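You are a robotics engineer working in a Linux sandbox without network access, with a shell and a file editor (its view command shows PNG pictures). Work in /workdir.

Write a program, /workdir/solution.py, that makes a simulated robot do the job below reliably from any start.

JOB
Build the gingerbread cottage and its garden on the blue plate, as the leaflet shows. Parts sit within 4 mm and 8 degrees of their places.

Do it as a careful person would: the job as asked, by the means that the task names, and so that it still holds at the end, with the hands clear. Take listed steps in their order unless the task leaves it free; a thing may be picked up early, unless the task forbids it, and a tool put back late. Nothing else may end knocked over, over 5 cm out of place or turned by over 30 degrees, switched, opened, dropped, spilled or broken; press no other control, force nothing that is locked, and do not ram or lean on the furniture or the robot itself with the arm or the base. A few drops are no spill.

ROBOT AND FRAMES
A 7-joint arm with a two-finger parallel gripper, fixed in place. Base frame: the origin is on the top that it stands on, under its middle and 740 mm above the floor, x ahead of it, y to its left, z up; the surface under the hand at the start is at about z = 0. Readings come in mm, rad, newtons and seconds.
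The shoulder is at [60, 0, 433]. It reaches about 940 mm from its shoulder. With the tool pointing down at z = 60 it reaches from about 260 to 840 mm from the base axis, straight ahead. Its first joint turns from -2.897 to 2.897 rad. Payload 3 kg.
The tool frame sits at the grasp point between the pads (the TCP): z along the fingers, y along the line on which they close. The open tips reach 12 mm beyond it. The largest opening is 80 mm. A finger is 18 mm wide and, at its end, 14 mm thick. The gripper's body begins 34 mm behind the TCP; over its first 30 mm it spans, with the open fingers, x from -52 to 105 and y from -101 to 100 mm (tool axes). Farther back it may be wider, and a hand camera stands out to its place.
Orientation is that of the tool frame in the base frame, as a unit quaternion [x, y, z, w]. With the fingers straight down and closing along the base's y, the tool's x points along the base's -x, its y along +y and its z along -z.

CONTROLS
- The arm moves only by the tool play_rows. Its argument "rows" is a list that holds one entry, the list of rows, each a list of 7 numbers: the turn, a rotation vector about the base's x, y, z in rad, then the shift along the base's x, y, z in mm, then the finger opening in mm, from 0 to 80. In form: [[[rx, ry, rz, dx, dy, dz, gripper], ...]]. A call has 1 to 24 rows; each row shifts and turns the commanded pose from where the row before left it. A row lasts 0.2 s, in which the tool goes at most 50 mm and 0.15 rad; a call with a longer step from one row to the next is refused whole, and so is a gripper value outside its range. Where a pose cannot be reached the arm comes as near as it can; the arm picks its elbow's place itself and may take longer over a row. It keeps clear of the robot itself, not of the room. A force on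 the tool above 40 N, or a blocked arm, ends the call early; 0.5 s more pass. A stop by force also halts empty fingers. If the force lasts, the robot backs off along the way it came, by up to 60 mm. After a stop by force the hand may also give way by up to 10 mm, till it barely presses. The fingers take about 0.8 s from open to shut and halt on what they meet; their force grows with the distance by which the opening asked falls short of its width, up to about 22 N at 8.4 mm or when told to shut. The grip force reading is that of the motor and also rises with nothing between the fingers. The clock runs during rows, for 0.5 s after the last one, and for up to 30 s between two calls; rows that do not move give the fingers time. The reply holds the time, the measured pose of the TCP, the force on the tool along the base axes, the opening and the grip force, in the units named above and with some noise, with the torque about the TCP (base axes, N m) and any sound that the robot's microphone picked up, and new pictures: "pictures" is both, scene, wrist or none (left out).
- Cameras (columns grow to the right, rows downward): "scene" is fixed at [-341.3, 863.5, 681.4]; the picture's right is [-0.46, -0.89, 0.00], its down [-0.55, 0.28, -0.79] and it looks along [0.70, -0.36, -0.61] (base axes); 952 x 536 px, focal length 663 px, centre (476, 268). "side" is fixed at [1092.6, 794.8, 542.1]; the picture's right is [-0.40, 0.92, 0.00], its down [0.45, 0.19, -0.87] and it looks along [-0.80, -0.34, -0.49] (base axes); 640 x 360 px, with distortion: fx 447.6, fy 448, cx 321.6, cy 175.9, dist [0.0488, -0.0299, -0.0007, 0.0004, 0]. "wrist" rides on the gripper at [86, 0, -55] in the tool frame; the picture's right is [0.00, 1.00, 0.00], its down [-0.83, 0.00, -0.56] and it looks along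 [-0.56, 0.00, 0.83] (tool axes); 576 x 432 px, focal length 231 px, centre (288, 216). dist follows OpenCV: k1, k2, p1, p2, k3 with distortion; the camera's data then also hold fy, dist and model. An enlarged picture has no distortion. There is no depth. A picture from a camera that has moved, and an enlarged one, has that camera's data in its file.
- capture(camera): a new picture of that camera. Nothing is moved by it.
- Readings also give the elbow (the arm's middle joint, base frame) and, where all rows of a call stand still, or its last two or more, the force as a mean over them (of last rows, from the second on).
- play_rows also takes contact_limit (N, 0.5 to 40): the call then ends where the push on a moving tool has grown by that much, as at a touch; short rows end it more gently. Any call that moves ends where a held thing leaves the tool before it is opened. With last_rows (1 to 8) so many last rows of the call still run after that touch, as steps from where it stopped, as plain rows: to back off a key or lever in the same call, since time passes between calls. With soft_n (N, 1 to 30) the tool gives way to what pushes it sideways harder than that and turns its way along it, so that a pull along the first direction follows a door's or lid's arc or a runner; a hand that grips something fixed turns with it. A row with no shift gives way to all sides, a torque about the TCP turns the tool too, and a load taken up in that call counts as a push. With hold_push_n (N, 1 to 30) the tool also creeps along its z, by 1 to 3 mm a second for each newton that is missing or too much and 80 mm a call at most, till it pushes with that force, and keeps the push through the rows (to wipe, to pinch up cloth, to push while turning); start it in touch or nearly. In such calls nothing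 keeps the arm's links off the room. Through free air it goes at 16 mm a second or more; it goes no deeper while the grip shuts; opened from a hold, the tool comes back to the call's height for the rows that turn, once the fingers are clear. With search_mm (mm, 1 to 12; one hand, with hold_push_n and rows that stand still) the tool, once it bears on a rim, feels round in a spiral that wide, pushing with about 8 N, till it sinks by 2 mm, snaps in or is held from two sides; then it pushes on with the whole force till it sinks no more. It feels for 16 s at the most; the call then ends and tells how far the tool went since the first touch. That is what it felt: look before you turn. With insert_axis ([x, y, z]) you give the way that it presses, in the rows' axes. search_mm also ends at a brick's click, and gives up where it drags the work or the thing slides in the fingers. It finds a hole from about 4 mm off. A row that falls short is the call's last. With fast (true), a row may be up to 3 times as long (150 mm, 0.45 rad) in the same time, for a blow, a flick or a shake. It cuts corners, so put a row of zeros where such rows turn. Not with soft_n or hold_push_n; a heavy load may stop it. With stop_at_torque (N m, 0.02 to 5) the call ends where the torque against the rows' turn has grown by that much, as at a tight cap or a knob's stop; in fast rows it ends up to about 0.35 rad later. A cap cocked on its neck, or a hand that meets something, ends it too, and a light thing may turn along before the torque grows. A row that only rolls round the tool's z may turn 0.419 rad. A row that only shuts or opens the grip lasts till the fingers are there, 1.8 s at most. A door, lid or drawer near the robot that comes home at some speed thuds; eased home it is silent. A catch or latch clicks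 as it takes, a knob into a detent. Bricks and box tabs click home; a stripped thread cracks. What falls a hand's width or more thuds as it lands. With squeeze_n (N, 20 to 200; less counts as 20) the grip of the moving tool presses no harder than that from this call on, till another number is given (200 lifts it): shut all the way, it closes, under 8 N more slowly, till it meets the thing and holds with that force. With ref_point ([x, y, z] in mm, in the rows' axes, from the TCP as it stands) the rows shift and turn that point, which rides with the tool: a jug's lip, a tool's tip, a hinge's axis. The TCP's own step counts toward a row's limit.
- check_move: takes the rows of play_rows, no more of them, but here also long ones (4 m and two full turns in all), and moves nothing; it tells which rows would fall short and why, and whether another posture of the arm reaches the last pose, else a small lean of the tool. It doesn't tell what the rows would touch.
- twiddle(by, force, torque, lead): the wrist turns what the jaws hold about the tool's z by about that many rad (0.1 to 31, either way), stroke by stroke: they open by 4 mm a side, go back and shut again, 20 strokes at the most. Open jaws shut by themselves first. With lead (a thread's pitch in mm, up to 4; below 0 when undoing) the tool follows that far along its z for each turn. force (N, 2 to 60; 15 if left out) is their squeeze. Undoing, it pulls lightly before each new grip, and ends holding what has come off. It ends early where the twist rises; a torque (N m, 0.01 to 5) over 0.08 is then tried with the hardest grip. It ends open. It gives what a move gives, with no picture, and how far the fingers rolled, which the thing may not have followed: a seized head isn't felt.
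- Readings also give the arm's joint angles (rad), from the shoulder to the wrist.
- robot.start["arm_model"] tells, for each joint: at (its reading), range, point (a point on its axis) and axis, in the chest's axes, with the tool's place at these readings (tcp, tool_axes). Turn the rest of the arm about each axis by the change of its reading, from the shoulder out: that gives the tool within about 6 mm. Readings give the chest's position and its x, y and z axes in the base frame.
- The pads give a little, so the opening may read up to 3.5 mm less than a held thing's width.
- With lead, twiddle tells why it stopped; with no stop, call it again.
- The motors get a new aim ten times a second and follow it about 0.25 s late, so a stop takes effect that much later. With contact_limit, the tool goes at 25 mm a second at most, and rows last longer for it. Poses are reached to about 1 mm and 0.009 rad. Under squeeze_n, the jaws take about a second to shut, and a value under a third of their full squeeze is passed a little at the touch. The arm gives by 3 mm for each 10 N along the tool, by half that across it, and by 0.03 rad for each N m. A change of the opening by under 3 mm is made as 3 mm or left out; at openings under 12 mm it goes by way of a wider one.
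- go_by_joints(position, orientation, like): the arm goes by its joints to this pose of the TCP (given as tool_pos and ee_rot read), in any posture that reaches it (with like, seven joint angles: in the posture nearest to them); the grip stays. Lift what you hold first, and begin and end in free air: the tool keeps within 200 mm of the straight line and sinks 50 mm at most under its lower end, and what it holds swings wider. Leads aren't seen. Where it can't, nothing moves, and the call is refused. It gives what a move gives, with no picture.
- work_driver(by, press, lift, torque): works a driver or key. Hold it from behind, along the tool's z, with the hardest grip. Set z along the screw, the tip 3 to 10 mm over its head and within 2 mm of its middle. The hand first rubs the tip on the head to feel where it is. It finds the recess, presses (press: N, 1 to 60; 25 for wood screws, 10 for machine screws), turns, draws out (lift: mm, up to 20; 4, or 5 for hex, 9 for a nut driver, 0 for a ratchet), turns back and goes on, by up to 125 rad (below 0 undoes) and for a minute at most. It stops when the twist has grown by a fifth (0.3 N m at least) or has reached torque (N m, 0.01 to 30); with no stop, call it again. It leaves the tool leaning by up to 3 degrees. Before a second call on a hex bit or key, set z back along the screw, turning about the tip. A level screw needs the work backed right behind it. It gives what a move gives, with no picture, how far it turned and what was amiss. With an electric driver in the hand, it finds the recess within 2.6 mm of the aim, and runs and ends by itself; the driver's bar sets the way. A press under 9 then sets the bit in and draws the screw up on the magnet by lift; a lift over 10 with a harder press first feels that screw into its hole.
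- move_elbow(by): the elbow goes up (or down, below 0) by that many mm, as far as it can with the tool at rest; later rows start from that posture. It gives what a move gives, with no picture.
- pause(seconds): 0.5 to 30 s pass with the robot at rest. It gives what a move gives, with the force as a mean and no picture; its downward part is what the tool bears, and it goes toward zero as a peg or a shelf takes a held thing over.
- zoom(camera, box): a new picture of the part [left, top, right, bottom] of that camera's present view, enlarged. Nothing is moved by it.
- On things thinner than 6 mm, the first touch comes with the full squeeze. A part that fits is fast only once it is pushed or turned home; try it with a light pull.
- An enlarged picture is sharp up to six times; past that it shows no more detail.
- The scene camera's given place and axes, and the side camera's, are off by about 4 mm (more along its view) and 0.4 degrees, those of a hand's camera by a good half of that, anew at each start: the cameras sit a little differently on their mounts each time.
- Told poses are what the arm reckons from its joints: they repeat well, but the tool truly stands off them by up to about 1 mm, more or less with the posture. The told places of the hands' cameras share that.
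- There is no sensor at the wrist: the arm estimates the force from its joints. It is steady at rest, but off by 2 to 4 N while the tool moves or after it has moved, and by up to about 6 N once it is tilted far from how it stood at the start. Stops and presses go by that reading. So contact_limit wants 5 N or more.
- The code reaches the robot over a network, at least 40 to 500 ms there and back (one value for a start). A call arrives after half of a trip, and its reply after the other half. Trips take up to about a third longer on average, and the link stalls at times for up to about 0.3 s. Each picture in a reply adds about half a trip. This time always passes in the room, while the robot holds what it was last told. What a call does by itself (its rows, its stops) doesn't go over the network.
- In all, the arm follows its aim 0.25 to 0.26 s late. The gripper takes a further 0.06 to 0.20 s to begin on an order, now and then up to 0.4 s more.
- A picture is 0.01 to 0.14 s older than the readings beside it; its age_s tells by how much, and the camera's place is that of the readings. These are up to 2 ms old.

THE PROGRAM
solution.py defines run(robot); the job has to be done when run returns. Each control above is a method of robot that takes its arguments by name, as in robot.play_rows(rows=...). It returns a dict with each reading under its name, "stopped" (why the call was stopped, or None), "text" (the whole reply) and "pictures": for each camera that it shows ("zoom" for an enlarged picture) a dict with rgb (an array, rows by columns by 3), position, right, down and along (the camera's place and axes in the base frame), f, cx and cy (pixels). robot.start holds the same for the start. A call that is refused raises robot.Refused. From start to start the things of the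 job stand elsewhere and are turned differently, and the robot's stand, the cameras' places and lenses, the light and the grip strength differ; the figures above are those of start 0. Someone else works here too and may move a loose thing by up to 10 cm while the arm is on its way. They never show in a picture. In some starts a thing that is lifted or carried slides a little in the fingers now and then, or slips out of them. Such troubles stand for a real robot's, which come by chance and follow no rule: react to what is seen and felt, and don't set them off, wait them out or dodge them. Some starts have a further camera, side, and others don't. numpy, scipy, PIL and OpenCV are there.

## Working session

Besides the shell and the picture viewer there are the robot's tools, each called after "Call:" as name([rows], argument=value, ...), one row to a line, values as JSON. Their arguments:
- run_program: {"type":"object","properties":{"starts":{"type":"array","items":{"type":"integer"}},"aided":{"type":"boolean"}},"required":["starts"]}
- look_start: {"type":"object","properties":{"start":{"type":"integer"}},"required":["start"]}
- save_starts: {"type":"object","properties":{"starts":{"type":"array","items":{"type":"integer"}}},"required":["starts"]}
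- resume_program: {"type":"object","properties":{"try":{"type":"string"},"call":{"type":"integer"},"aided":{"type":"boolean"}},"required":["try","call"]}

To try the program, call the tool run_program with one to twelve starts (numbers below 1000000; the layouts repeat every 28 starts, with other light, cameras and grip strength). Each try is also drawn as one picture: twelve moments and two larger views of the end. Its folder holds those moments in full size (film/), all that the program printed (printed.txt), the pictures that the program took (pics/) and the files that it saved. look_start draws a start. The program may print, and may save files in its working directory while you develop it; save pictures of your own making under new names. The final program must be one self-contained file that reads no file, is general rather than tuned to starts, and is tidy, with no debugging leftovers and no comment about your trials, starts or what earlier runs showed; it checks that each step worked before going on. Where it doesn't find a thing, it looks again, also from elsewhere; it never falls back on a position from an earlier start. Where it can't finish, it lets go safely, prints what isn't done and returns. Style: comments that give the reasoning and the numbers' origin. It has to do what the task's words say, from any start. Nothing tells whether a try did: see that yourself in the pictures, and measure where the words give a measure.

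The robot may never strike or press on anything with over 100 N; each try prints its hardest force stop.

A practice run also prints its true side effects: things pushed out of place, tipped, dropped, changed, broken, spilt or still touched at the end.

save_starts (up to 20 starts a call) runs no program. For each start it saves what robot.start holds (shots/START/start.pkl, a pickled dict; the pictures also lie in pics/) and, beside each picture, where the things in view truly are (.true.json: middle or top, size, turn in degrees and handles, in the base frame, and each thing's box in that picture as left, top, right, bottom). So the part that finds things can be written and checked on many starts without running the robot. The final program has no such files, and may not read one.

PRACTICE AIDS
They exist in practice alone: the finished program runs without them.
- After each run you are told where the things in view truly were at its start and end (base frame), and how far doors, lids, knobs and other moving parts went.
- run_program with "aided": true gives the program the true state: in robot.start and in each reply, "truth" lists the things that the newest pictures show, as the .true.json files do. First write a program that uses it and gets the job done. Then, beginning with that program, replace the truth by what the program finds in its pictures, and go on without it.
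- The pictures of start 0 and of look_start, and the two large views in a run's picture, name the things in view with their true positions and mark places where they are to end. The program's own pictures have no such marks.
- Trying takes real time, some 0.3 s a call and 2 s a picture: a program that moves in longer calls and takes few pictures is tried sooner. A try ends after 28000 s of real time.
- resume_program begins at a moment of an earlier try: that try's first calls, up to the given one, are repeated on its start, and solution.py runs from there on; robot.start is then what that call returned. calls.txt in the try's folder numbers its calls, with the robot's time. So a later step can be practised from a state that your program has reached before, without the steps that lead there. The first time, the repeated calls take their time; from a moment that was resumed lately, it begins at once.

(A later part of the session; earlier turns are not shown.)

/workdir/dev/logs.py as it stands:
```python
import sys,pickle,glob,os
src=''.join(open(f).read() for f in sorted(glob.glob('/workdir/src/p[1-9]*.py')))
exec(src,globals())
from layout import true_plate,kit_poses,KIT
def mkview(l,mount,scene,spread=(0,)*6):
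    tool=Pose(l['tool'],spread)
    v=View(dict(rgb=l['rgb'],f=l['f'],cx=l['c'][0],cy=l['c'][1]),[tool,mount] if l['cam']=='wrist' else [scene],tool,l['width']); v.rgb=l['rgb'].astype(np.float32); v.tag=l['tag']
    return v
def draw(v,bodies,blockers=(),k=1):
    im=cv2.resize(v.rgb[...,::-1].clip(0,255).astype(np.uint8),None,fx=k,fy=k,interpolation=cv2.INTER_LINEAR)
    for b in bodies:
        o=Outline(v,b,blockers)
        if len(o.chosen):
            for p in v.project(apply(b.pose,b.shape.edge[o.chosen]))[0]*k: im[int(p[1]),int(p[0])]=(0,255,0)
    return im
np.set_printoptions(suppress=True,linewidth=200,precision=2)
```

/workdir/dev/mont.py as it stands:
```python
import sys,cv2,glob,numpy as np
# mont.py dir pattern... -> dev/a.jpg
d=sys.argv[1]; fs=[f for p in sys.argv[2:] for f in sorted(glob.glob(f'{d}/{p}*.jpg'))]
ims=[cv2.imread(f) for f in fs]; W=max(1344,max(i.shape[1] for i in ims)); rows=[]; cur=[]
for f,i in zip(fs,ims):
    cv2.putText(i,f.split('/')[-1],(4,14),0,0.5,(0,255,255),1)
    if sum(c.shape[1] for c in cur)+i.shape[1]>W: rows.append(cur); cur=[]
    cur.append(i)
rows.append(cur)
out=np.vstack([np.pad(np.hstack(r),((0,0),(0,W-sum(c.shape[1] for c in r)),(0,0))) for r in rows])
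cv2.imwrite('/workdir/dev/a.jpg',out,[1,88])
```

```bash
cd /workdir; sed -n 1,300p src/p6*.py
```

```text
# ---------------------------------------------------------------------------------------------
# Keeping track of the things on the table.

MAT_TOP = 8            # over the table, which the task puts at about z = 0
MAT_Y, MAT_HALF = -15, (440, 190)  # the mat in the plate's frame, with 10 to spare
LEAFLET_TOP = 285      # the leaflet stands behind the mat, and only the high views pass it
SEATED = (3.2, 6.5)    # the task's 4 mm and 8 degrees, less the error of measuring them


class Trouble(Exception):
    """Something did not go as it should."""


def loose_part(kind, pose):
    """A part whose first link has level axes, so that its height and tilt can be held fast."""
    if not PERIODS[kind] and pose[2, 2] < 0.9:  # a round part is spun till its x is level
        pose = pose @ turn("z", heading(pose[2]) + 90)
    level = shift(*apply(pose, SHAPES[kind].middle))
    return Part(kind, Pose(level), Pose(inv(level) @ pose))


class Table:
    """Knows where the plate and the parts are, and moves the arm among them."""

    def __init__(self, robot):
        self.arm = Arm(robot)
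        self.stand, self.plate = Body(STAND), Part("plate", Pose(np.eye(4)))
        self.loose, self.built = [], {}  # built parts are kept under their steps

    @property
    def things(self):
        return [self.stand, self.plate, *self.loose, *self.built.values()]

    @property
    def floor(self):
        return self.plate.pose[2, 3] - PLATE_THICKNESS

    def base(self, step):
        return next((part for part in self.built.values() if part.kind == step.base), self.plate)

    def room(self, without=None):
        bodies = [thing for thing in self.things if thing is not without]
        return Room(self.arm, bodies + [Body(LEAFLET, *self.plate.chain)], self.floor)

    def missing(self, kind):
        needed = 2 if kind == "rack" else sum(step.kind == kind for step in STEPS)
        return needed - sum(part.kind == kind for part in self.things[2:])

    def raised(self, pose):
        """This pose, or one over it at which the hand and the wrist pass over any part."""
        points = apply(pose, np.vstack([HAND.corners, box((-9, 9), (-55, 55), [12])]))
        lowest = min(*points[:, 2], self.arm.wrist(pose, self.arm.high_elbow(pose))[2] - 100)
        return shift(0, 0, max(0, self.plate.pose[2, 3] + TALLEST + 15 - lowest)) @ pose

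    def go(self, *waypoints, **options):
        arm = self.arm
        if arm.away(waypoints[-1]) > 0.3 and arm.move(*waypoints, **options):
            raise Trouble(arm.stopped)
        if arm.away(waypoints[-1]) > 4:
            raise Trouble("the arm fell short")

    def go_home(self):
        """Goes up and over the plate, and sorts the arm out if it has wound itself up."""
        arm, middle = self.arm, self.plate.pose[:3, 3]
        # At this yaw the last joint is in the middle of its range.
        home = shift(*middle[:2], HOME_HEIGHT) @ turn("z", arm.bearing(middle) + 45) @ DOWN
        if arm.away(home) > 4 and arm.move(self.raised(arm.pose), home):
            raise Trouble(arm.stopped)
        if arm.away(home) > 4 or np.abs(arm.angles[[2, 4]]).max() > 0.6:
            if arm.away(self.raised(arm.pose)) > 10:
                raise Trouble("the arm cannot rise")
            arm.untwine(home)

    def find_plate(self):
        """Seeks the plate from high up, all round the robot, and confirms it from over it."""
        arm = self.arm
        self.go(at_height(arm.pose, max(arm.pose[2, 3], LEAFLET_TOP + 95)))
        first, places = arm.pose, grid(np.eye(4), (900, 900), search_step("plate"))
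        for swing in (0, 35, -35, -90, 90):
            if swing:
                arm.move(shift(*arm.shoulder) @ turn("z", swing) @ shift(*-arm.shoulder) @ first)
            survey = Survey([arm.look("scene"), arm.look("wrist")], MAT_TOP, [self.stand])
            for rough in survey.standing("plate", places, 0, 2):
                middle, corners = rough[:3, 3], apply(rough, PLATE.corners)
                above = viewpoint(middle, arm.bearing(middle) - 60, LEAFLET_TOP + 115)
                if not arm.reaches(above) or arm.move(above):
                    continue
                scene = arm.look("scene", corners, 40)
                survey = Survey([arm.look("wrist", corners, 50)], MAT_TOP, [])
                for plate in survey.find("plate", 1, rough, (60, 60)):
                    self.plate.chain[0].value = plate.pose
                    if self.calibrate() > 0.6:
                        sights = [(scene, self.plate)]
                        hunt(sights, arm.scene, 25)
                        adjust(sights, [arm.scene], (5, 4, 3, 2, 2, 1.5, 1, 1))
                        return
        raise Trouble("the plate was not found")

    def calibrate(self):
        """Fits the plate and the wrist camera to views from several sides and of the fingers."""
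        arm, plate = self.arm, self.plate
        middle, corners = plate.pose[:3, 3], apply(plate.pose, PLATE.corners)
        views = []
        for yaw, *station in [(-60, 230, 0.5, 0), (-60, 200, -0.1, 25), (30, 200, 0.1, 0),
                              (120, 230, 0.9, -20), (170, 230, 0.2, 0)]:
            arm.move(viewpoint(middle, arm.bearing(middle) + yaw, *station))
            views.append(arm.look("wrist", corners, 0))
        sights = [(view, plate) for view in views]
        links = [plate.chain[0].loosen(5, 5, 3, 0.1, 0.1, 2), arm.mount]
        links += [view.tool.loosen(0.3, 0.3, 0.3, 0.02, 0.02, 0.02) for view in views]
        adjust(sights, links, (5, 5, 4, 3, 2, 2))
        # The plate alone cannot tell how far along the tool the camera sits; the fingers can.
        fingers = []
        for opening, sides in ((80, [(40, 55), (-55, -40)]), (30, [(-30, 30)])):
            arm.grip(opening)
            for side in sides:
                view = arm.look("wrist", apply(arm.pose, box((-9, 9), side, (-8, 12))), 6)
                fingers += [(view, finger) for finger in view.fingers]
        spread, arm.mount.spread = arm.mount.spread, np.array([1.0, 2, 3, 0, 0, 0])
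        hunt(fingers, arm.mount, 5)
        adjust(fingers, [arm.mount], (1.5, 1, 1))
        arm.mount.spread = spread
        match = adjust(sights + fingers, links, (3, 2, 1.5, 1, 1, 0.7))
        # From now on the plate may seem to move only by the arm's own error.
        plate.chain[0].loosen(1, 1, 0.5, 0.05, 0.05, 0.3)
        return match

    def follow_plate(self):
        """Seeks the plate about its last place, and tells whether someone has moved it."""
        link, views = self.plate.chain[0], [self.arm.look("wrist"), self.arm.look("scene")]
        for plate in Survey(views, self.floor, []).find("plate", 1, link.value, (120, 120)):
            if norm(twist(inv(link.value) @ plate.pose)) > 5:
                link.value = link.guess = plate.pose
                return True
        return False

    def views_of(self, centre, half_size, yaws):
        """Views of an area from the wrist at these yaws off the arm's bearing, and the scene's."""
        arm, middle, views = self.arm, centre[:3, 3], []
        area = apply(centre, box(*np.outer(half_size, (-1, 1)), (0, 40)))
        self.go(self.raised(arm.pose))
        for yaw in yaws:
            poses = [viewpoint(middle, arm.bearing(middle) + yaw, 320, slant)
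                     for slant in (0.45, 0.1, 0.8)]
            pose = next((pose for pose in poses if arm.reaches(pose)), None)
            if pose is not None and not arm.move(pose):
                views.append(arm.look("wrist", area, 0))
        return views + [arm.look("scene", area, 30)]

    def file(self, kind, pose):
        """Notes a measured part as built if it sits in an open seat, and else as loose."""
        pose = max((pose @ flip for flip in flips(kind)), key=lambda alike: alike[2, 2])
        for step in STEPS:
            base = self.base(step)
            if step.kind == kind and step not in self.built and base.kind == step.base:
                on_base = inv(base.pose) @ pose
                if np.less(misfit(kind, inv(step.seat) @ on_base), SEATED).all():
                    self.built[step] = Part(kind, *base.chain, Pose(on_base))
                    return
        self.loose.append(loose_part(kind, pose))

    def forget(self, part):
        self.loose = [other for other in self.loose if other is not part]
        self.built = {step: other for step, other in self.built.items() if other is not part}

    def remeasure(self, part, views):
        """Measures a known part. One that stands loose can only have moved on the level."""
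        spin = 3 * bool(PERIODS[part.kind] or part.pose[2, 2] < 0.9)
        if part in self.loose:
            tilt = 0.2 if part.pose[2, 2] > 0.99 else 2
            link = part.chain[0].loosen(4, 4, 0.3 + tilt / 2, tilt, tilt, spin)
            reach = (8, 8, 0, 0, 0, 2 * spin)
        else:  # in its slot a part can lean by 10 degrees
            link, reach = part.chain[-1].loosen(1.5, 1.5, 1.5, 2, 2, spin), (5, 5, 8, 11, 11, spin)
        return measure(views, part, link, reach, self.things)

    def review(self, views):
        """Files anew the parts that these views show well, and forgets those that have gone."""
        # Each view may be off by the arm's own error.
        links = [view.slack.loosen(0.5, 0.5, 0, 0, 0, 0) for view in views] + self.plate.chain
        if adjust([(view, self.plate) for view in views], links, blockers=self.things) < 0.45:
            self.follow_plate()
        for part in self.things[2:]:
            lines = outlines([(view, part) for view in views], self.things)
            if sum(len(line.chosen) for line in lines) > 0.8 * len(part.shape.edge):
                match = self.remeasure(part, views)
                self.forget(part)
                if not match < 0.5:
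                    self.file(part.kind, part.pose)

    def seek(self, views, centre, half_size, anyhow):
        """Adds the missing parts that the views show, large ones first, and then the racks."""
        survey, found = Survey(views, self.floor, self.things), []
        for kind in sorted(GRIPS, key=lambda kind: -SHAPES[kind].radius) + ["rack"]:
            if self.missing(kind):
                found += survey.find(kind, self.missing(kind), centre, half_size,
                                     anyhow and kind != "rack")
        racks_known = sum(body.shape is RACK for body in survey.known) == 2
        for part in found:
            self.file(part.kind, (survey.settle(part) if racks_known else part).pose)

    def survey_mat(self, swing, anyhow):
        """Looks at the mat's left, middle and right, each from three sides."""
        views, yaws = [], [swing + yaw for yaw in (60, 0, -60)]
        for x in (-280, 0, 280):
            views += self.views_of(self.plate.pose @ shift(x, -25, 0), (150, 165), yaws)
            yaws.reverse()
        self.seek(views, self.plate.pose @ shift(0, MAT_Y, 0), MAT_HALF, anyhow)
        # The parts stand far apart and at several heights, which fixes the scene camera well.
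        sights = [(view, thing) for view in views for thing in self.things[1:]
                  if self.arm.scene in view.camera]
        adjust(sights, [self.arm.scene], (3, 2, 1.5, 1, 1), self.things)

    def survey_spot(self, place):
        """Checks what stands about a place, and seeks there whatever is missing."""
        self.go_home()
        centre = shift(*place[:2], self.floor)
        views = self.views_of(centre, (130, 130), (70, 10, -50))
        self.review(views[:-1])
        self.seek(views, centre, (150, 150), anyhow=True)

    def find_parts(self):
        """Surveys the mat, each time from other sides, till no part is missing."""
        for swing, anyhow in ((0, len(self.things) > 2), (25, True), (-25, True)):
            if any(map(self.missing, GRIPS)):
                self.go_home()
                self.survey_mat(swing, anyhow)


# ---------------------------------------------------------------------------------------------
# Building.

class Plan(NamedTuple):
    cost: float
    part: Part
    grip: Grip
    grasp: np.ndarray  # the grip's pose, or its like on a part that looks the same when turned
    goal: Step
    route: list


class Load:
    """A held part: its grip, and its slide in the fingers since the grasp."""

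    def __init__(self, kind, grip, slide):
        self.kind, self.grip = kind, grip
        self.slide = Pose(slide, (2, 0.3, 2, 1, 3, 1))  # the pads leave it free in their plane

    def part(self, tool):
        return Part(self.kind, tool, self.slide, Pose(inv(self.grip.pose)))

    @property
    def grasp(self):
        """The tool's pose in the part's frame."""
        return self.grip.pose @ inv(self.slide.value)


class Builder(Table):
    def __init__(self, robot):
        super().__init__(robot)
        self.load, self.random = None, np.random.default_rng(0)
        self.trail = []   # the poses by which the hand came down among the things
        self.spot = None  # where the last thing was done

    def holds(self):
        return self.load and self.arm.force > 0.5 and self.arm.width > self.load.grip.width - 3.5

    def go(self, *waypoints, **options):
        for _ in range(4):
            try:
                return super().go(*waypoints, **options)
            except Trouble as trouble:
                # A light grip can be taken for a lost one, and then the move goes on.
                if not ("left the tool" in str(trouble) and self.holds()):
                    raise
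                waypoints = waypoints[np.argmin([self.arm.away(pose) for pose in waypoints]):]
        raise Trouble("the grip is unsure")

    def go_in(self, pose, speed):
        """Goes on among the things, ready to stop at a touch."""
        self.trail.append(self.arm.pose)
        self.go(pose, speed=speed, contact_limit=10)

    def go_back(self):
        while self.trail:
            self.arm.move(self.trail.pop(), speed=15)

    # -- Choosing -------------------------------------------------------------------------------

    def rests(self, kind, turned, room, near):
        """Steps that stand a part, turned like this, on free spots of the mat near a place."""
        shape = SHAPES[kind]
        turned = frame(turned[:3, :3]) @ shift(*-shape.middle)
        turned = shift(0, 0, -PLATE_THICKNESS - apply(turned, shape.corners)[:, 2].min()) @ turned
        rated = []
        for x, y, yaw, luck in self.random.uniform((-390, -165, 0, 0), (390, 135, 360, 300), (600, 4)):
            rest = shift(x, y, 0) @ turn("z", yaw) @ turned
            pose = self.plate.pose @ rest
```

```bash
cd /workdir; sed -n 300,560p src/p6*.py; cat src/p7*.py; cat mk.py; ls dev
```

```text
            pose = self.plate.pose @ rest
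            if (350 < norm((pose[:3, 3] - self.arm.shoulder)[:2]) < 680  # the arm works freely there
                    and room.relief.under(apply(pose, shape.edge)).max() < self.floor + 1):
                rated.append((norm(pose[:3, 3] - near) + luck, rest))
        # The part has to be left where it can well be taken again: by the usual grip if it is
        # upright, and else by one that can stand it up.
        onward = GRIPS[kind][:1] if turned[2, 2] > 0.99 else GRIPS[kind]
        for _, rest in sorted(rated, key=lambda pair: pair[0])[:120]:
            part = Part(kind, *self.plate.chain, Pose(rest))
            if any(cost < 5 for grip in onward if grip.pose[2, 2] < -0.3
                   for cost, _ in room.grasps(part, grip)):
                yield Step(kind, rest, [[shift(0, 0, 15) @ rest, rest]])

    def plans(self, part, goal, room, grasps):
        """The ways to take the part to the goal, best first."""
        plans, base = [], self.base(goal).pose
        for grip, picks in grasps:
            routes = room.routes(goal, base, grip.pose, slack(part.kind, grip)) if picks else []
            for (pick_cost, grasp), (route_cost, route) in itertools.product(picks, routes):
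                cost = (grip.cost + pick_cost + route_cost
                        + swing(part.pose @ grasp, base @ route[0] @ grip.pose))
                plans.append(Plan(cost, part, grip, grasp, goal, route))
        return sorted(plans, key=lambda plan: plan.cost)

    def options(self, part, step):
        """Plans that take the part to its seat, or else to a rest that brings it nearer."""
        room = self.room(without=part)
        grasps = [(grip, room.grasps(part, grip)) for grip in GRIPS[part.kind]]
        plans = self.plans(part, step, room, grasps)
        yield from plans[:4] + plans[4::len(plans) // 10 + 1]
        for turned in stances(part.kind):
            plans = (plan for rest in self.rests(part.kind, turned, room, part.pose[:3, 3])
                     for plan in self.plans(part, rest, room, grasps)[:2])
            yield from sorted(itertools.islice(plans, 20), key=lambda plan: plan.cost)

    def delivery(self, goal, route, grasp):
        """The tool's main poses on the way down a route and away from it."""
        first, last = (self.base(goal).pose @ route[k] @ grasp for k in (0, -1))
        back = last @ shift(0, 0, -RETREAT)
        return shift(0, 0, 90) @ first, first, last, back, self.raised(back)

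    def choose(self, step):
        """A part and a plan for it that the robot confirms it can carry out."""
        arm, parts = self.arm, [part for part in self.loose if part.kind == step.kind]
        # One that has fallen on the plate comes first, and else the one nearest to the robot.
        parts.sort(key=lambda part: norm((part.pose[:3, 3] - arm.shoulder)[:2])
                   * (np.abs((inv(self.plate.pose) @ part.pose)[:2, 3]) > PLATE_HALF).any())
        for part in parts:
            for plan in self.options(part, step):
                pick = part.pose @ plan.grasp
                hover = pick @ shift(0, 0, -HOVER)
                if arm.reaches(self.raised(hover), hover, pick, shift(0, 0, 90) @ pick,
                               *self.delivery(plan.goal, plan.route, plan.grip.pose)):
                    return plan
        raise Trouble("none can be reached" if parts else "none was found")

    def reroute(self, goal, room):
        """The best way to the goal for the part as it now sits in the fingers, or None."""
        load, base = self.load, self.base(goal).pose
        rated = room.routes(goal, base, load.grasp, slack(load.kind, load.grip))
        rated.sort(key=lambda pair: pair[0] + swing(self.arm.pose, base @ pair[1][0] @ load.grasp))
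        return next((route for _, route in rated[:4]
                     if self.arm.reaches(*self.delivery(goal, route, load.grasp))), None)

    # -- Picking and placing --------------------------------------------------------------------

    def measure_loose(self, part):
        """Measures a loose part from where the hand is. Returns how well it matched."""
        return self.remeasure(part, [self.arm.look("wrist", apply(part.pose, part.shape.corners), 14)])

    def pick(self, part, grip, grasp):
        arm, self.spot = self.arm, part.pose[:3, 3]
        arm.opening = wide(grip)
        self.go(self.raised(part.pose @ grasp @ shift(0, 0, -HOVER)))
        arm.raise_elbow()
        self.trail.append(arm.pose)
        self.go(part.pose @ grasp @ shift(0, 0, -HOVER))
        # The part is measured at each stage, as it can be moved till the last moment.
        for back, speed in ((25, 15), (0, 5), (None, 0)):
            if not self.measure_loose(part) > 0.5:
                self.forget(part)
                raise Trouble("it is not where it was")
            if speed:
                self.go_in(part.pose @ grasp @ shift(0, 0, -back), speed)
        # The pads centre and square the part; what is left is a slide in their plane.
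        slide = twist(inv(arm.pose) @ part.pose @ grasp) * (bool(PERIODS[part.kind]), 0, 1, 0, 1, 0)
        if part.kind == "post":  # only the hard sweets bear the jaws' 20 N
            arm.grip(0, squeeze=20)
        else:
            arm.pinch(grip.width, 2.5 if part.kind in HEAVY and grip.width < 25 else 1.5)
        if arm.heard_crash or arm.force < 1 or not grip.width - 3.5 < arm.width < grip.width + 3:
            arm.grip(wide(grip))
            raise Trouble("the fingers did not close on it")
        self.forget(part)
        self.load, self.trail = Load(part.kind, grip, untwist(slide)), []
        self.go(shift(0, 0, 20) @ arm.pose, speed=10)

    def measure_site(self, goal, part=None):
        """Measures the goal's base, and the given or else the held part. Returns its match."""
        arm, base = self.arm, self.base(goal)
        corners = apply((part or self.load.part(Pose(arm.pose))).pose, SHAPES[goal.kind].corners)
        site = np.vstack([corners, apply(base.pose @ goal.seat, box((-30, 30), (-30, 30), [0]))])
        wide_view, close = arm.look("wrist", site, 25), arm.look("wrist", corners, 10)
        scene = arm.look("scene", site, 20)
        body = part or self.load.part(close.tool)
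        links = [self.plate.chain[0], scene.slack.loosen(1.5, 1.5, 0, 0, 0, 0)]
        if base is not self.plate:
            links.append(base.chain[-1].loosen(0.5, 0.5, 0.3, 0.3, 0.2, 0.3))
        sights = [(view, thing) for view in (wide_view, scene) for thing in {self.plate, base}]
        self.site_match = adjust(sights, links, blockers=self.things + [body])
        if self.site_match < 0.45 and self.follow_plate():
            raise Trouble("the plate has been moved")
        scene.slack.loosen(*np.hypot(scene.slack.doubt[:2], 0.7), 0, 0, 0, 0)
        if part:
            return self.remeasure(part, [close, scene])
        # The grasp tells the part's place better than these views do, unless it has slid.
        return measure([close, scene], body, self.load.slide, (12, 0, 26, 0, 24, 0), self.things, 3)

    def watch_load(self, goal, route):
        """Measures the load. If that has slid, the hand takes it back to where it should be."""
        arm, load, before = self.arm, self.load, self.load.grasp
        match = self.measure_site(goal)
        if not self.holds() or match < 0.4 and goal in STEPS:
            raise Trouble("it is not in the fingers as it was")
        if norm(twist(inv(before) @ load.grasp)) > 2:
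            tools = [self.base(goal).pose @ pose @ load.grasp for pose in route]
            if self.room().cost(tools, slack(load.kind, load.grip)) == np.inf:
                raise Trouble("it has slid too far in the fingers")
            self.go(arm.pose @ inv(before) @ load.grasp, speed=10)
        return match

    def carry(self, end):
        """Takes the load to over a tool pose, low enough that a slip would do it little harm."""
        arm, load, room = self.arm, self.load, self.room()
        points = apply(inv(load.grasp), SHAPES[load.kind].edge)
        way = room.over([arm.pose] + arm.path(arm.pose, end, 20), points)
        # With the hand tilted, the arm soon drops its elbow, so then it goes a bit at a time.
        stride = 6 if max(pose[2, 2] for pose in way) > -0.85 else len(way)
        for first in range(0, len(way), stride):
            self.go(*way[first:first + stride], speed=25)
            arm.raise_elbow()
        if room.forearm_gap(end, arm.elbow - arm.high_elbow(arm.pose)) < -10:
            raise Trouble("the elbow stays too low")

    def place(self, goal, route):
        """Takes the held part along the route, lets it go and measures where it is."""
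        arm, load, base = self.arm, self.load, self.base(goal)
        self.carry(base.pose @ route[0] @ load.grasp)
        self.spot = (base.pose @ goal.seat)[:3, 3]
        for pose in route[:-1]:
            self.watch_load(goal, route)
            self.go_in(base.pose @ pose @ load.grasp, speed=10)
        match = self.watch_load(goal, route)
        entry, release = (base.pose @ pose @ load.grasp for pose in route[-2:])
        if norm((entry - arm.pose)[:2, 3]) > 1.5:
            self.go(entry)
        self.trail.append(entry)
        with contextlib.suppress(Trouble):  # it may well touch down a little early
            self.go(release, speed=2.5, contact_limit=10)
        # A pinched part that catches on something gives way in the fingers, which only shows.
        upset = self.measure_site(goal) < min(match - 0.2, 0.6)
        short = (load.part(Pose(arm.pose)).pose - base.pose @ route[-1])[2, 3]
        if upset or short > 3.5:
            raise Trouble("it did not go in")
        self.let_go()
        self.go(arm.pose @ shift(0, 0, -RETREAT), speed=12)
        part = Part(load.kind, *base.chain, Pose(goal.seat))
        if self.measure_site(goal, part) < 0.5:
            raise Trouble("it is not where it was put")
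        self.file(part.kind, part.pose)

    def let_go(self):
        self.arm.grip(slack(self.load.kind, self.load.grip))
        self.load, self.trail = None, []

    def put_aside(self):
        """Stands the held part on the mat, so that it can be taken anew."""
        kind, room = self.load.kind, self.room()
        pose = self.load.part(Pose(self.arm.pose)).pose
        for turned in (*stances(kind), pose):  # at worst just as it is held
            for rest in itertools.islice(self.rests(kind, turned, room, pose[:3, 3]), 25):
                route = self.reroute(rest, room)
                if route:
                    return self.place(rest, route)
        raise Trouble("there is no room for it")

    def advance(self, step):
        """Takes a part to the step's seat, or to a rest on the way. Tells if all went smoothly."""
        self.go_home()
        _, part, grip, grasp, goal, route = self.choose(step)
        self.pick(part, grip, grasp)
        for attempt in range(3):
            try:
                self.place(goal, route)
                return attempt == 0
            except Trouble as trouble:
                if not self.holds():
                    raise
                self.report(step, trouble)
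                self.go_back()
                route = self.reroute(goal, self.room())
                if not route:
                    break
        self.put_aside()
        return False

    def free_hand(self):
        """Comes back out from among the things, with nothing in the fingers."""
        if self.load and not self.holds():
            self.spot, self.load = self.arm.pose[:3, 3], None
            self.arm.grip(self.arm.opening + 8)
        self.go_back()
        if self.load:
            self.put_aside()

    def recover(self):
        """Frees the hand, and looks for whatever is no longer where it was thought to be."""
        self.free_hand()
        self.survey_spot(self.plate.pose[:3, 3] if self.spot is None else self.spot)
        self.find_parts()

    def report(self, step, trouble):
        print(f"{step.kind}: {trouble}")

    def open_steps(self):
        return [step for step in STEPS if step not in self.built]

    def build(self):
        """Takes the first open step each time, so a part that has been upset is put right."""
        tries, troubled = collections.Counter(), False
        while self.open_steps() or troubled:
            step = (self.open_steps() or STEPS[-1:])[0]
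            tries[step] += 1
            if self.arm.heard_crash:
                raise Trouble("a part was heard to break")
            if tries[step] > 14:
                raise Trouble(f"the {step.kind} cannot be put in its place")
            try:
                if troubled:
                    self.recover()
                else:
                    smooth = self.advance(step)
                    # The whole is checked after a hitch, before the roof covers it, and at the end.
                    if not smooth or step in self.built and self.open_steps() in (STEPS[4:], []):
                        self.survey_spot(self.plate.pose[:3, 3])
                troubled = False
            except (Trouble, self.arm.robot.Refused) as trouble:
                self.report(step, trouble)
                troubled = True

    def leave(self):
        """Ends with the hand empty and clear of everything."""
        try:
            self.free_hand()
        except Trouble:
            if self.holds():  # it is let go from just over whatever is under it
                points = apply(inv(self.load.grasp), SHAPES[self.load.kind].edge)
                self.arm.move(*self.room().over([at_height(self.arm.pose, 0)], points), speed=15)
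                self.let_go()
        self.go_home()


def run(robot):
    builder = Builder(robot)
    for stages in ([builder.find_plate, builder.find_parts, builder.build], [builder.leave]):
        try:
            for stage in stages:
                stage()
        except (Trouble, robot.Refused) as trouble:
            print(f"Stopped: {trouble}")
    left = builder.open_steps()
    print("Not done: " + ", ".join(step.kind for step in left) if left else "All is built.")
import sys,glob,base64,pickle
# mk.py [last] [state file or -] [drops dict]
last=int(sys.argv[1]) if len(sys.argv)>1 else 20
st=open(sys.argv[2],'rb').read() if len(sys.argv)>2 and sys.argv[2]!='-' else b''
s=''.join(open(f).read() for f in sorted(glob.glob('/workdir/src/p[1-9]*.py')))+open('/workdir/dev/harness.py').read()
open('/workdir/solution.py','w').write(s+'LAST=%d\nSTATE=%r\nDROPS=%s\n'%(last,base64.b64encode(st).decode(),sys.argv[3] if len(sys.argv)>3 else '{}'))
if st: print('call',pickle.loads(st)['calls'])
a.jpg
a.png
b.jpg
b.png
c.png
cal.py
cal0.pkl
cal1.pkl
cal3.pkl
cal6.pkl
cal8.pkl
calib0.pkl
calib1.pkl
calib10.pkl
calib12.pkl
calib20.pkl
calib22.pkl
calib25.pkl
calib26.pkl
calib3.pkl
calib6.pkl
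calib8.pkl
calib9.pkl
cands.pkl
cands.py
col.py
col2.py
d.png
data.py
e.png
e1.py
ed.py
eval.pkl
exp_frag.py
exp_g2.py
exp_grip.py
exp_ridge.py
exp_slip.py
explib.py
f2.py
f3.py
f4.py
f5.py
f6.py
f7.py
fitplate.py
harness.py
held_old.py
jumps.py
l7.pkl
layout.py
lg.sh
logs.py
mfit.py
mfit2.py
mkstate.py
mont.py
o1
o2
ov.py
ov0.jpg
ov1.jpg
plan.txt
plate18.pkl
plate18b.pkl
prog1.py
prog2.py
prog3.py
prog4.py
rack.py
rack2.py
rec.py
rel.py
sc14.pkl
score.py
show.py
show2.py
sk.py
state.pkl
t.py
t2.py
tcal.py
teval.py
tfall.py
tfind.py
tfind_k.py
theld_old.py
tleaf.py
tools.py
tpinch.py
tplan.py
tplate.py
```

```bash
cd /workdir; cat dev/harness.py; cat dev/tfall.py; cat dev/tplan.py | head -60; cat runs/043_start25/printed.txt | head -40; ls runs/043_start25 runs/043_start25/pics
```

```text
# ======================= development harness (not part of the final program) =================
import pickle,base64,time,traceback,os,sys
np.set_printoptions(suppress=True,linewidth=220,precision=1)
LOGF=open('log.txt','w'); T0=time.time(); CALLS=[0]; ROB=[None]; REC=[]
def L(*a): print('%3d %4.0f'%(CALLS[0],ROB[0].clock if ROB[0] else 0),*a,file=LOGF,flush=True)
class Rob:
    def __init__(s,r): s.r=r; s.start=r.start; s.Refused=r.Refused; s.clock=r.start['clock']; s.last=r.start; s.truth=r.start.get('truth'); s.b=None; s.truths=[]
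    def __getattr__(s,n):
        def f(**k):
            CALLS[0]+=1; J=s.last['joint angles']; o=getattr(s.r,n)(**k)
            if 'clock' in o and 'joint angles' in o: s.clock=o['clock']; s.last=o
            if 'truth' in o and n=='zoom': s.truth=o['truth']; s.truths=s.truths[-2:]+[o['truth']]
            if n=='zoom': REC.append({k:v for k,v in o['pictures']['zoom'].items()})
            if o.get('stopped'): L('STOP',n,o['stopped'][:150].replace('the force on the tool changed by as much as was asked','touch').split('; the commanded')[0],o.get('wrist_force'),o.get('tool_pos'),o.get('width'),o.get('grasp_force'))
            extra=[x for x in o['text'].split('\n') if x.split(':')[0] not in('clock','tool_pos','ee_rot','wrist_force','ft_torque','width','grasp_force','joint angles','elbow','chest position','chest axes',"joints allow a turn about the tool's z of",'truth')]
            extra=[x[:200] for x in extra if not x.startswith(('mean force','stopped','hardest press','stops so far'))]
            if extra and n=='play_rows': L('TEXT',extra)
            if n in('move_elbow','go_by_joints'): L('ELBOW',n,k.get('by'),np.array(J),np.array(o['joint angles']),o['elbow'][2])
            if n=='check_move' and 'would fall short' in o['text']: L('CHECK',o['text'][:160])
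            return o
        return f
def err(part,n=3):
    """true middle minus the estimate"""
    c=apply(part.pose,part.shape.middle); T=[t for tr in ROB[0].truths[-n:] if tr for t in (tr['things'] if isinstance(tr,dict) else tr) if part.kind in t['name']]
    if not T: return ''
    t=min(T,key=lambda t:norm(t['centre']-c)); e=t['centre']-c
    return 'ERR%s %s tilt %s/%.0f'%('!' if norm(e)>3 else '',e.round(),t['tilt'],np.degrees(np.arccos(min(1,part.pose[2,2]))))
def overlay(v,bodies,blockers):
    im=v.rgb[...,::-1].clip(0,255).astype(np.uint8).copy()
    for b in bodies:
        o=Outline(v,b,blockers)
        if len(o.chosen):
            for p in v.project(apply(b.pose,b.shape.edge[o.chosen]))[0]: cv2.circle(im,(int(p[0]),int(p[1])),1,(0,255,0),-1)
    return cv2.resize(im,(int(im.shape[1]*432/im.shape[0]),432),interpolation=cv2.INTER_AREA)
VIEWS=[]
_look=Arm.look
def look(s,*a,**k):
    v=_look(s,*a,**k); VIEWS.append(v); del VIEWS[:-4]; return v
Arm.look=look
def save(tag,views,bodies,blockers): cv2.imwrite('v%04d_%s.jpg'%(CALLS[0],tag.replace(' ','')),np.hstack([overlay(v,bodies,blockers) for v in views]),[1,85])
def record(st,tag,**k): pickle.dump(dict(st=st,tag=tag,truths=ROB[0].truths,pics=[dict(p,rgb=cv2.imencode('.jpg',p['rgb'],[1,97])[1]) for p in REC],**k),open('m%04d.pkl'%CALLS[0],'wb'))
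_ml=Builder.measure_loose
def ml(s,part):
    st=state(s,s.loose.index(part)); del REC[:]; p=part.chain[0].value
    r=_ml(s,part); record(st,'loose'); l=part.chain[0]; L(' loose %.2f'%r,twist(inv(p)@l.value)[[0,1,2,5]],err(part,1)); save('loose_'+part.kind,VIEWS[-1:],[part],s.things); return r
Builder.measure_loose=ml
_ms=Builder.measure_site
def ms(s,goal,part=None):
    st=state(s,0); del REC[:]
    r=_ms(s,goal,part); record(st,'built' if part else 'held',goal=(goal.kind,goal.seat,goal.base)); pl=s.plate.chain[0]; b=part or s.load.part(VIEWS[-2].tool); l=b.chain[-1] if part else s.load.slide
    L(' built' if part else ' held ','%.2f %.2f'%(s.site_match,r),'plate',twist(inv(pl.guess)@pl.value)[[0,1,2,5]],'sl',twist(VIEWS[-1].slack.value)[:2],'part',twist(inv(goal.seat)@l.value) if part else twist(l.value),err(b),*([] if part else ['gain %.1f'%(DBG[1][0]-DBG[0][0])]))
    save(('built_' if part else 'held_')+goal.kind,VIEWS[-2:],[b,s.plate],s.things+[b]); return r
Builder.measure_site=ms
_grip=Arm.grip
PIN=[]
def grip_(s,o,**k):
    f=ROB[0].last['wrist_force']; p=s.pose; _grip(s,o,**k)
    if PIN: PIN.append('%.1f/%.1f'%(s.width,s.force) if s.force>0.3 else '%.1f'%s.width)
    else: L(' grip',o,'->',s.width,ROB[0].last['grasp_force'],'force',f,ROB[0].last['wrist_force'],'moved',twist(inv(p)@s.pose)[:3])
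Arm.grip=grip_
_pinch=Arm.pinch
def pinch_(s,w,l):
    PIN.append(' pinch'); _pinch(s,w,l); L(PIN[0],len(PIN)-1,*(PIN[2::2] if w<11 else PIN[1:][-4:])); del PIN[:]
Arm.pinch=pinch_
_move=Arm.move
def move_(s,*w,**k):
    r=_move(s,*w,**k); w=w[-1]; e=twist(inv(w)@s.pose)
    if ('contact_limit' in k and k['speed']<4) or norm(e[:3])>2: L(' move',k,'err',(s.pose-w)[:3,3],e[3:],'w',s.width,s.force)
    return r
Arm.move=move_
_seek=Table.seek
def seek(s,views,centre,half,anyhow):
    st=state(s,0); old=s.things; t=time.time(); _seek(s,views,centre,half,anyhow); new=[p for p in s.things if p not in old]
    L(' seek',len(new),'missing',[k for k in GRIPS if s.missing(k)],'%.0fs'%(time.time()-t),*([(p.kind,(inv(s.plate.pose)@p.pose)[:3,3].round().tolist(),err(p)) for p in new] if len(new)<5 else []))
    ims=[overlay(v,s.things[2:],s.things) for v in views]; ims=[cv2.resize(i,(448,336),interpolation=cv2.INTER_AREA) for i in ims]; ims+=[ims[0]*0]*(-len(ims)%3)
    cv2.imwrite('v%04d_seek.jpg'%CALLS[0],np.vstack([np.hstack(ims[i:i+3]) for i in range(0,len(ims),3)]),[1,85])
    pickle.dump(dict(st=st,truths=ROB[0].truths,centre=centre,half=half,anyhow=anyhow,views=[dict(rgb=cv2.imencode('.jpg',v.rgb.round().astype(np.uint8),[1,97])[1],f=v.f,c=v.centre,tool=v.tool.value,cam='wrist' if v.tool in v.camera else 'scene',width=s.arm.width) for v in views]),open('s%04d.pkl'%CALLS[0],'wb'))
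Table.seek=seek
_rev=Table.review
def rev(s,views):
    st=state(s,0); old=[p.kind for p in s.things[2:]]; ob=set(s.built); RM.append([]); _rev(s,views); c=collections.Counter(old)-collections.Counter(p.kind for p in s.things[2:])
    L(' review dropped',dict(c),'unbuilt',[STEPS.index(x) for x in ob-set(s.built)],*RM.pop())
_rm=Table.remeasure; RM=[]
def rm(s,part,views):
    p=part.pose; m=_rm(s,part,views)
    if RM: RM[-1].append('%s %.2f %.0f/%.0f'%(part.kind[:3],m,*misfit(part.kind,inv(p)@part.pose)))
    return m
Table.remeasure=rm
Table.review=rev
_cal=Table.calibrate
def cal(s):
    P=s.plate.pose; q=_cal(s); L('cal %.2f'%q,twist(inv(P)@s.plate.pose),twist(inv(MOUNT)@s.arm.mount.value),s.plate.pose[:3,3]); return q
Table.calibrate=cal
def rep(s,step,trouble): L('TROUBLE',step.kind,str(trouble)[:60],(inv(s.plate.pose)@s.arm.pose)[:3,3]); print('T',STEPS.index(step),str(trouble)[:28],end='; '); snap(s)
Builder.report=rep
_ch=Builder.choose
def ch(s,step):
    t=time.time(); r=cost,part,grip,grasp,goal,route=_ch(s,step)
    L(' plan g%d'%[g is grip for g in GRIPS[part.kind]].index(True),'%.1f'%cost,'seat' if goal is step else ('REST',twist(goal.seat).round().tolist()),'%.1fs'%(time.time()-t)); return r
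Builder.choose=ch
_carry=Builder.carry
def carry(s,end):
    n=len(s.built)
    if DROPS.get(n):
        frac,up=DROPS[n].pop(0); arm=s.arm; P=s.room().over([arm.pose]+arm.path(arm.pose,end,20),apply(inv(s.load.grasp),SHAPES[s.load.kind].edge)); P=P[:max(1,int(frac*len(P)))]
        s.go(*P,shift(0,0,up)@P[-1],speed=25); o=arm.opening; L('FORCED DROP',(inv(s.plate.pose)@s.load.part(Pose(arm.pose)).pose)[:3,3])
        arm.opening=min(80,s.load.grip.width+5); d=unit(end[:3,3]-arm.pose[:3,3])*(1,1,0)*15; arm.play([[0,0,0,*map(float,d),arm.opening]]*3); arm.play([[0.]*6+[arm.opening]]*3); arm.force=0
        raise Trouble('forced drop')
    _carry(s,end)
Builder.carry=carry
_pick=Builder.pick
def pick_(s,part,grip,grasp):
    _pick(s,part,grip,grasp)
    if part.pose[2,2]<0.9:
        p=s.load.part(Pose(s.arm.pose)); c=apply(p.pose,p.shape.corners); V=[s.arm.look('wrist',c,25),s.arm.look('scene',c,40)]
        L(' lifted',err(p,2),'w',s.arm.width,s.arm.force); save('lifted',V,[p],s.things)
Builder.pick=pick_
def snap(b):
    for c in('wrist','scene'): b.arm.look(c,apply(b.arm.pose,box((-80,80),(-80,80),(-20,150))))
    save('trouble',VIEWS[-2:],[],[])
def dump(b,n): pickle.dump(state(b,n),open('state%02d.pkl'%n,'wb'))
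def state(b,n):
    return dict(pose=b.arm.pose,elbow=b.arm.elbow,width=b.arm.width,load=b.load and (b.load.kind,tuple(b.load.grip),b.load.slide.value,b.load.slide.guess),n=n,calls=CALLS[0],mount=b.arm.mount.value,scene=b.arm.scene.value,off=b.arm.told_offset,opening=b.arm.opening,lenses={k:dict(v,rgb=v['rgb'].shape) for k,v in b.arm.lenses.items()},shoulder=b.arm.shoulder,
        plate=b.plate.pose,plate0=b.plate.chain[0].guess,loose=[(p.kind,p.pose) for p in b.loose],built=[(STEPS.index(s),p.chain[-1].value) for s,p in b.built.items()])
def run(robot):
    r=ROB[0]=Rob(robot)
    if STATE:
        st=pickle.loads(base64.b64decode(STATE)); CALLS[0]=st['calls']; first=st['n']
        r.start=dict(r.start,pictures={k:dict(v,rgb=np.zeros(v['rgb'],np.uint8)) for k,v in st['lenses'].items()},arm_model=dict(point=[0,st['shoulder']]))
        r.start['chest position']=np.zeros(3); r.start.setdefault('text','')
        if 'tool_pos' not in r.start: r.start.update(robot.pause(seconds=0.5),pictures=r.start['pictures']); r.start['chest position']=np.zeros(3); CALLS[0]+=1
        r.last=r.start
        b=r.b=Builder(r); b.arm.mount=Pose(st['mount']); b.arm.scene=Pose(st['scene'],(4,4,8,.4,.4,.4)); b.arm.told_offset=st['off']; b.arm.opening=st['opening']
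        b.plate.chain[0].value=st['plate0']; b.plate.chain[0].loosen(1,1,.5,.05,.05,.3); b.loose=[loose_part(k,p) for k,p in st['loose']]
        for k,p in st['built']: b.built[STEPS[k]]=Part(STEPS[k].kind,*b.base(STEPS[k]).chain,Pose(p))
    else:
        first=0; b=r.b=Builder(r); b.find_plate(); b.find_parts()
    if LAST<20: b.open_steps=lambda:[x for x in STEPS[:LAST] if x not in b.built]
    try:
        try: b.build()
        except (Trouble,SystemExit) as e: L('FAILED',e); print('FAILED',e); snap(b)
        b.leave()
    except Exception: L('CRASH',traceback.format_exc()); print('CRASH')
    L('END real %.0f'%(time.time()-T0),'built',len(b.built)); print('built',len(b.built))
_adv=Builder.advance; SEEN=set(); TRIES=collections.Counter(); MAXTRY=7
def adv(s,step):
    n=STEPS.index(step)
    if n not in SEEN: SEEN.add(n); dump(s,n)
    TRIES[n]+=1
    if TRIES[n]>MAXTRY: raise SystemExit
    L('STEP',n,step.kind,'real %.0f'%(time.time()-T0),s.arm.angles); return _adv(s,step)
Builder.advance=adv
from tplan import *
from collections import Counter
def scene(s,n):
    b=make(s)
    for st in STEPS[:n+1]:
        part=min((p for p in b.loose if p.kind==st.kind),key=lambda p:norm((p.pose[:3,3]-b.arm.shoulder)[:2])); b.forget(part)
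        if st is not STEPS[n]: b.file(st.kind,b.base(st).pose@st.seat)
    return b,part
def fall(a):
    n,seed=a; r=np.random.default_rng(seed*100+n); s=int(r.integers(28)); b,part=scene(s,n); st=STEPS[n]; sh=part.shape
    S=Survey([],b.floor,b.things); goal=(b.base(st).pose@st.seat)[:3,3]
    for k in range(3000):
        t=r.uniform(0,.8); xy=part.pose[:3,3]*(1-t)+goal*t+r.normal(0,30,3)
        R=turn('z',r.uniform(0,360))@turn('x',90)@turn('z',180*r.integers(2))
        if st.kind in('ridge',): R=turn('z',r.uniform(0,360))@turn('x',r.choice([90,-90]))
        if st.kind in('cap','gumdrop') and r.uniform()<.5: R=turn('z',r.uniform(0,360))@turn('x',180)
        R=R@shift(*-sh.middle); P=shift(xy[0],xy[1],0)@R; c=apply(P,sh.edge[::5]); g=S.ground(c).max()
        q=apply(inv(b.plate.pose),c)
        if np.abs(q[:,0]).max()>430 or q[:,1].min()<-195 or q[:,1].max()>165: continue
        P=shift(0,0,g-c[:,2].min())@P
        for up in (0,12):
            p=loose_part(st.kind,shift(0,0,up)@P)
            if S.fits_in(p) and all((t.shape.distances(apply(inv(t.pose)@p.pose,sh.skin-.5*sh.normal)).min()>0) for t in b.things): break
            if sh.radius<30: up=None; break
        else: continue
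        if up is not None: break
    b.file(st.kind,p.pose); return b,st,b.loose[-1],s
def job(a):
    n=a[0]; b,st,p,s=fall(a); sh=p.shape; P=p.pose; at=(inv(b.plate.pose)@p.pose@shift(*sh.middle))[:3,3].round().astype(int).tolist(); chain=[]; t0=time.time()
    for k in range(5):
        plan=next(b.options(p,st),None)
        if plan is None: return n,'NONE'+'>'.join(chain),s,at,round(P[2,2]),time.time()-t0
        chain.append('g%d'%[g is plan.grip for g in GRIPS[st.kind]].index(True)+('!' if plan.cost>25 else ''))
        if plan.goal is st: return n,'ok%d'%len(chain)+'!'*any('!' in c for c in chain),s,at,0,time.time()-t0
        b.forget(p); b.file(st.kind,b.plate.pose@plan.goal.seat); p=b.loose[-1]
    return n,'LOOP',s,at,round(P[2,2]),time.time()-t0
if __name__=='__main__':
    N=int(sys.argv[1])
    for n in map(int,sys.argv[2:]):
        with Pool(2) as p: O=p.map(job,[(n,k) for k in range(N)],1)
        print(n,STEPS[n].kind,dict(Counter(o[1] for o in O)),'%.0fs'%max(o[-1] for o in O),[o[2:5] for o in O if not o[1].startswith('ok')][:5],flush=True)
from logs import *
from layout import start_truth
import time
from multiprocessing import Pool
class R: pass
def make(s):
    r=R(); r.start=pickle.load(open(f'../shots/{s}/start.pkl','rb')); b=Builder(r); P=start_truth(s); b.arm.reaches=lambda *a:True
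    b.plate.chain[0].value=P; b.loose=[loose_part(k,p) for k,p in kit_poses(P)]+[loose_part('rack',P@shift(x,20,-8)) for x in(-235,235)]
    return b
def job(s):
    b=make(s); out=[]
    for n,st in enumerate(STEPS):
        t=time.time()
        try: cost,part,grip,grasp,goal,route=b.choose(st)
        except Trouble as e: out.append((n,'NONE')); part=[p for p in b.loose if p.kind==st.kind][0]; goal=None
        if goal:
            room=b.room(part); gi=[g is grip for g in GRIPS[st.kind]].index(True)
            gap=min(room.gap(b.base(goal).pose@p@grip.pose,slack(st.kind,grip)) for p in route)
            out.append((n,'g%d%s %.0f/%.0f'%(gi,'' if goal is st else 'REST',room.gap(part.pose@grasp,wide(grip)),gap),cost,time.time()-t))
        b.forget(part); b.file(st.kind,b.base(st).pose@st.seat)
    return out
if __name__=='__main__':
    with Pool(2) as p: O=p.map(job,range(28),1)
    from collections import Counter
    for n,st in enumerate(STEPS): print(n,st.kind,dict(Counter(o[n][1] for o in O)),'cost',np.percentile([o[n][2] for o in O if len(o[n])>2],[50,90,100]).round(1),'%.1fs'%max(o[n][-1] for o in O if len(o[n])>2))
FAILED stopped in row 5: the force on the tool changed by as much as was asked; the commanded pose now lies on the row's line, as far along as the tool got
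built 1
runs/043_start25:
calls.txt
film
film.png
log.txt
m0164.pkl
m0166.pkl
pics
printed.txt
s0160.pkl
solution.py
v0160_seek.jpg
v0164_loose_gable.jpg
v0166_loose_gable.jpg
v0169_trouble.jpg

runs/043_start25/pics:
178_zoom.json
178_zoom.png
182_zoom.json
182_zoom.png
186_zoom.json
186_zoom.png
189_zoom.json
189_zoom.png
190_zoom.json
190_zoom.png
195_zoom.json
195_zoom.png
197_zoom.json
197_zoom.png
199_zoom.json
199_zoom.png
200_zoom.json
200_zoom.png
```

```bash
cd /workdir; cat runs/043_start25/log.txt | cut -c1-260; python3 dev/mont.py runs/043_start25 v0164 v0166 v0169; tail -25 runs/043_start25/solution.py | cut -c1-200
```

```text
160  234  review dropped {} unbuilt [] wal 0.97 1/0 rac 0.89 0/0 gab 0.89 1/4
160  234  seek 0 missing [] 0s
160  234 ERR! [-1.  0. -3.] tilt 104/103
160  234 [(np.float64(0.4039283587833272), 16), (np.float64(1.1368544421486297), 10)]
164  245  loose 0.89 [-0.7  0.9 -2.5  0.3] ERR [-1. -1. -1.] tilt 104/104
166  248  loose 0.69 [-0.3  0.2  0.1  0.3] ERR [-0. -1. -1.] tilt 104/104
167  251 STOP play_rows stopped in row 5: touch [0.3, 2.2, -0.7] [640.1, -223.6, 27.4] 21.8 0.5
167  251  move {'speed': 5, 'contact_limit': 10} err [0.1 2.3 4. ] [-0.  -0.1  0.1] w 21.8 0.5
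167  251 FAILED stopped in row 5: the force on the tool changed by as much as was asked; the commanded pose now lies on the row's line, as far along as the tool got
173  261 END real 29 built 1
        try: b.build()
        except (Trouble,SystemExit) as e: L('FAILED',e); print('FAILED',e); snap(b)
        b.leave()
    except Exception: L('CRASH',traceback.format_exc()); print('CRASH')
    L('END real %.0f'%(time.time()-T0),'built',len(b.built)); print('built',len(b.built))
_adv=Builder.advance; SEEN=set(); TRIES=collections.Counter(); MAXTRY=7
def adv(s,step):
    n=STEPS.index(step)
    if n not in SEEN: SEEN.add(n); dump(s,n)
    TRIES[n]+=1
    if TRIES[n]>MAXTRY: raise SystemExit
    L('STEP',n,step.kind,'real %.0f'%(time.time()-T0),s.arm.angles); return _adv(s,step)
Builder.advance=adv
LAST=2
STATE='gASVsBcAAAAAAAB9lCiMBHBvc2WUjBZudW1weS5fY29yZS5tdWx0aWFycmF5lIwMX3JlY29uc3RydWN0lJOUjAVudW1weZSMB25kYXJyYXmUk5RLAIWUQwFilIeUUpQoSwFLBEsEhpRoBYwFZHR5cGWUk5SMAmY4lImIh5RSlChLA4wBPJROTk5K/////0r//
DROPS={}
def build(b):
    part=[p for p in b.loose if p.kind=='gable'][0]; b.survey_spot(apply(part.pose,part.shape.middle)); part=[p for p in b.loose if p.kind=='gable'][0]; L(err(part))
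    room=b.room(part); o=sorted([(c,i,g) for i in(10,16) for c,g in room.grasps(part,GRIPS['gable'][i])],key=lambda x:x[0]); L([x[:2] for x in o])
    b.go_home(); b.pick(part,GRIPS['gable'][o[0][1]],o[0][2]); a=b.arm
    for k in range(5):
        b.go(shift(0,0,25)@a.pose,speed=10); p=b.load.part(Pose(a.pose)); c=apply(a.pose,box((-70,70),(-70,70),(-10,110))); V=[a.look('wrist'),a.look('scene',c,20)]
        L(' up',err(p,2),a.width,a.force); save('up',V,[p],[])
    b.leave=lambda:0
Builder.build=build
```

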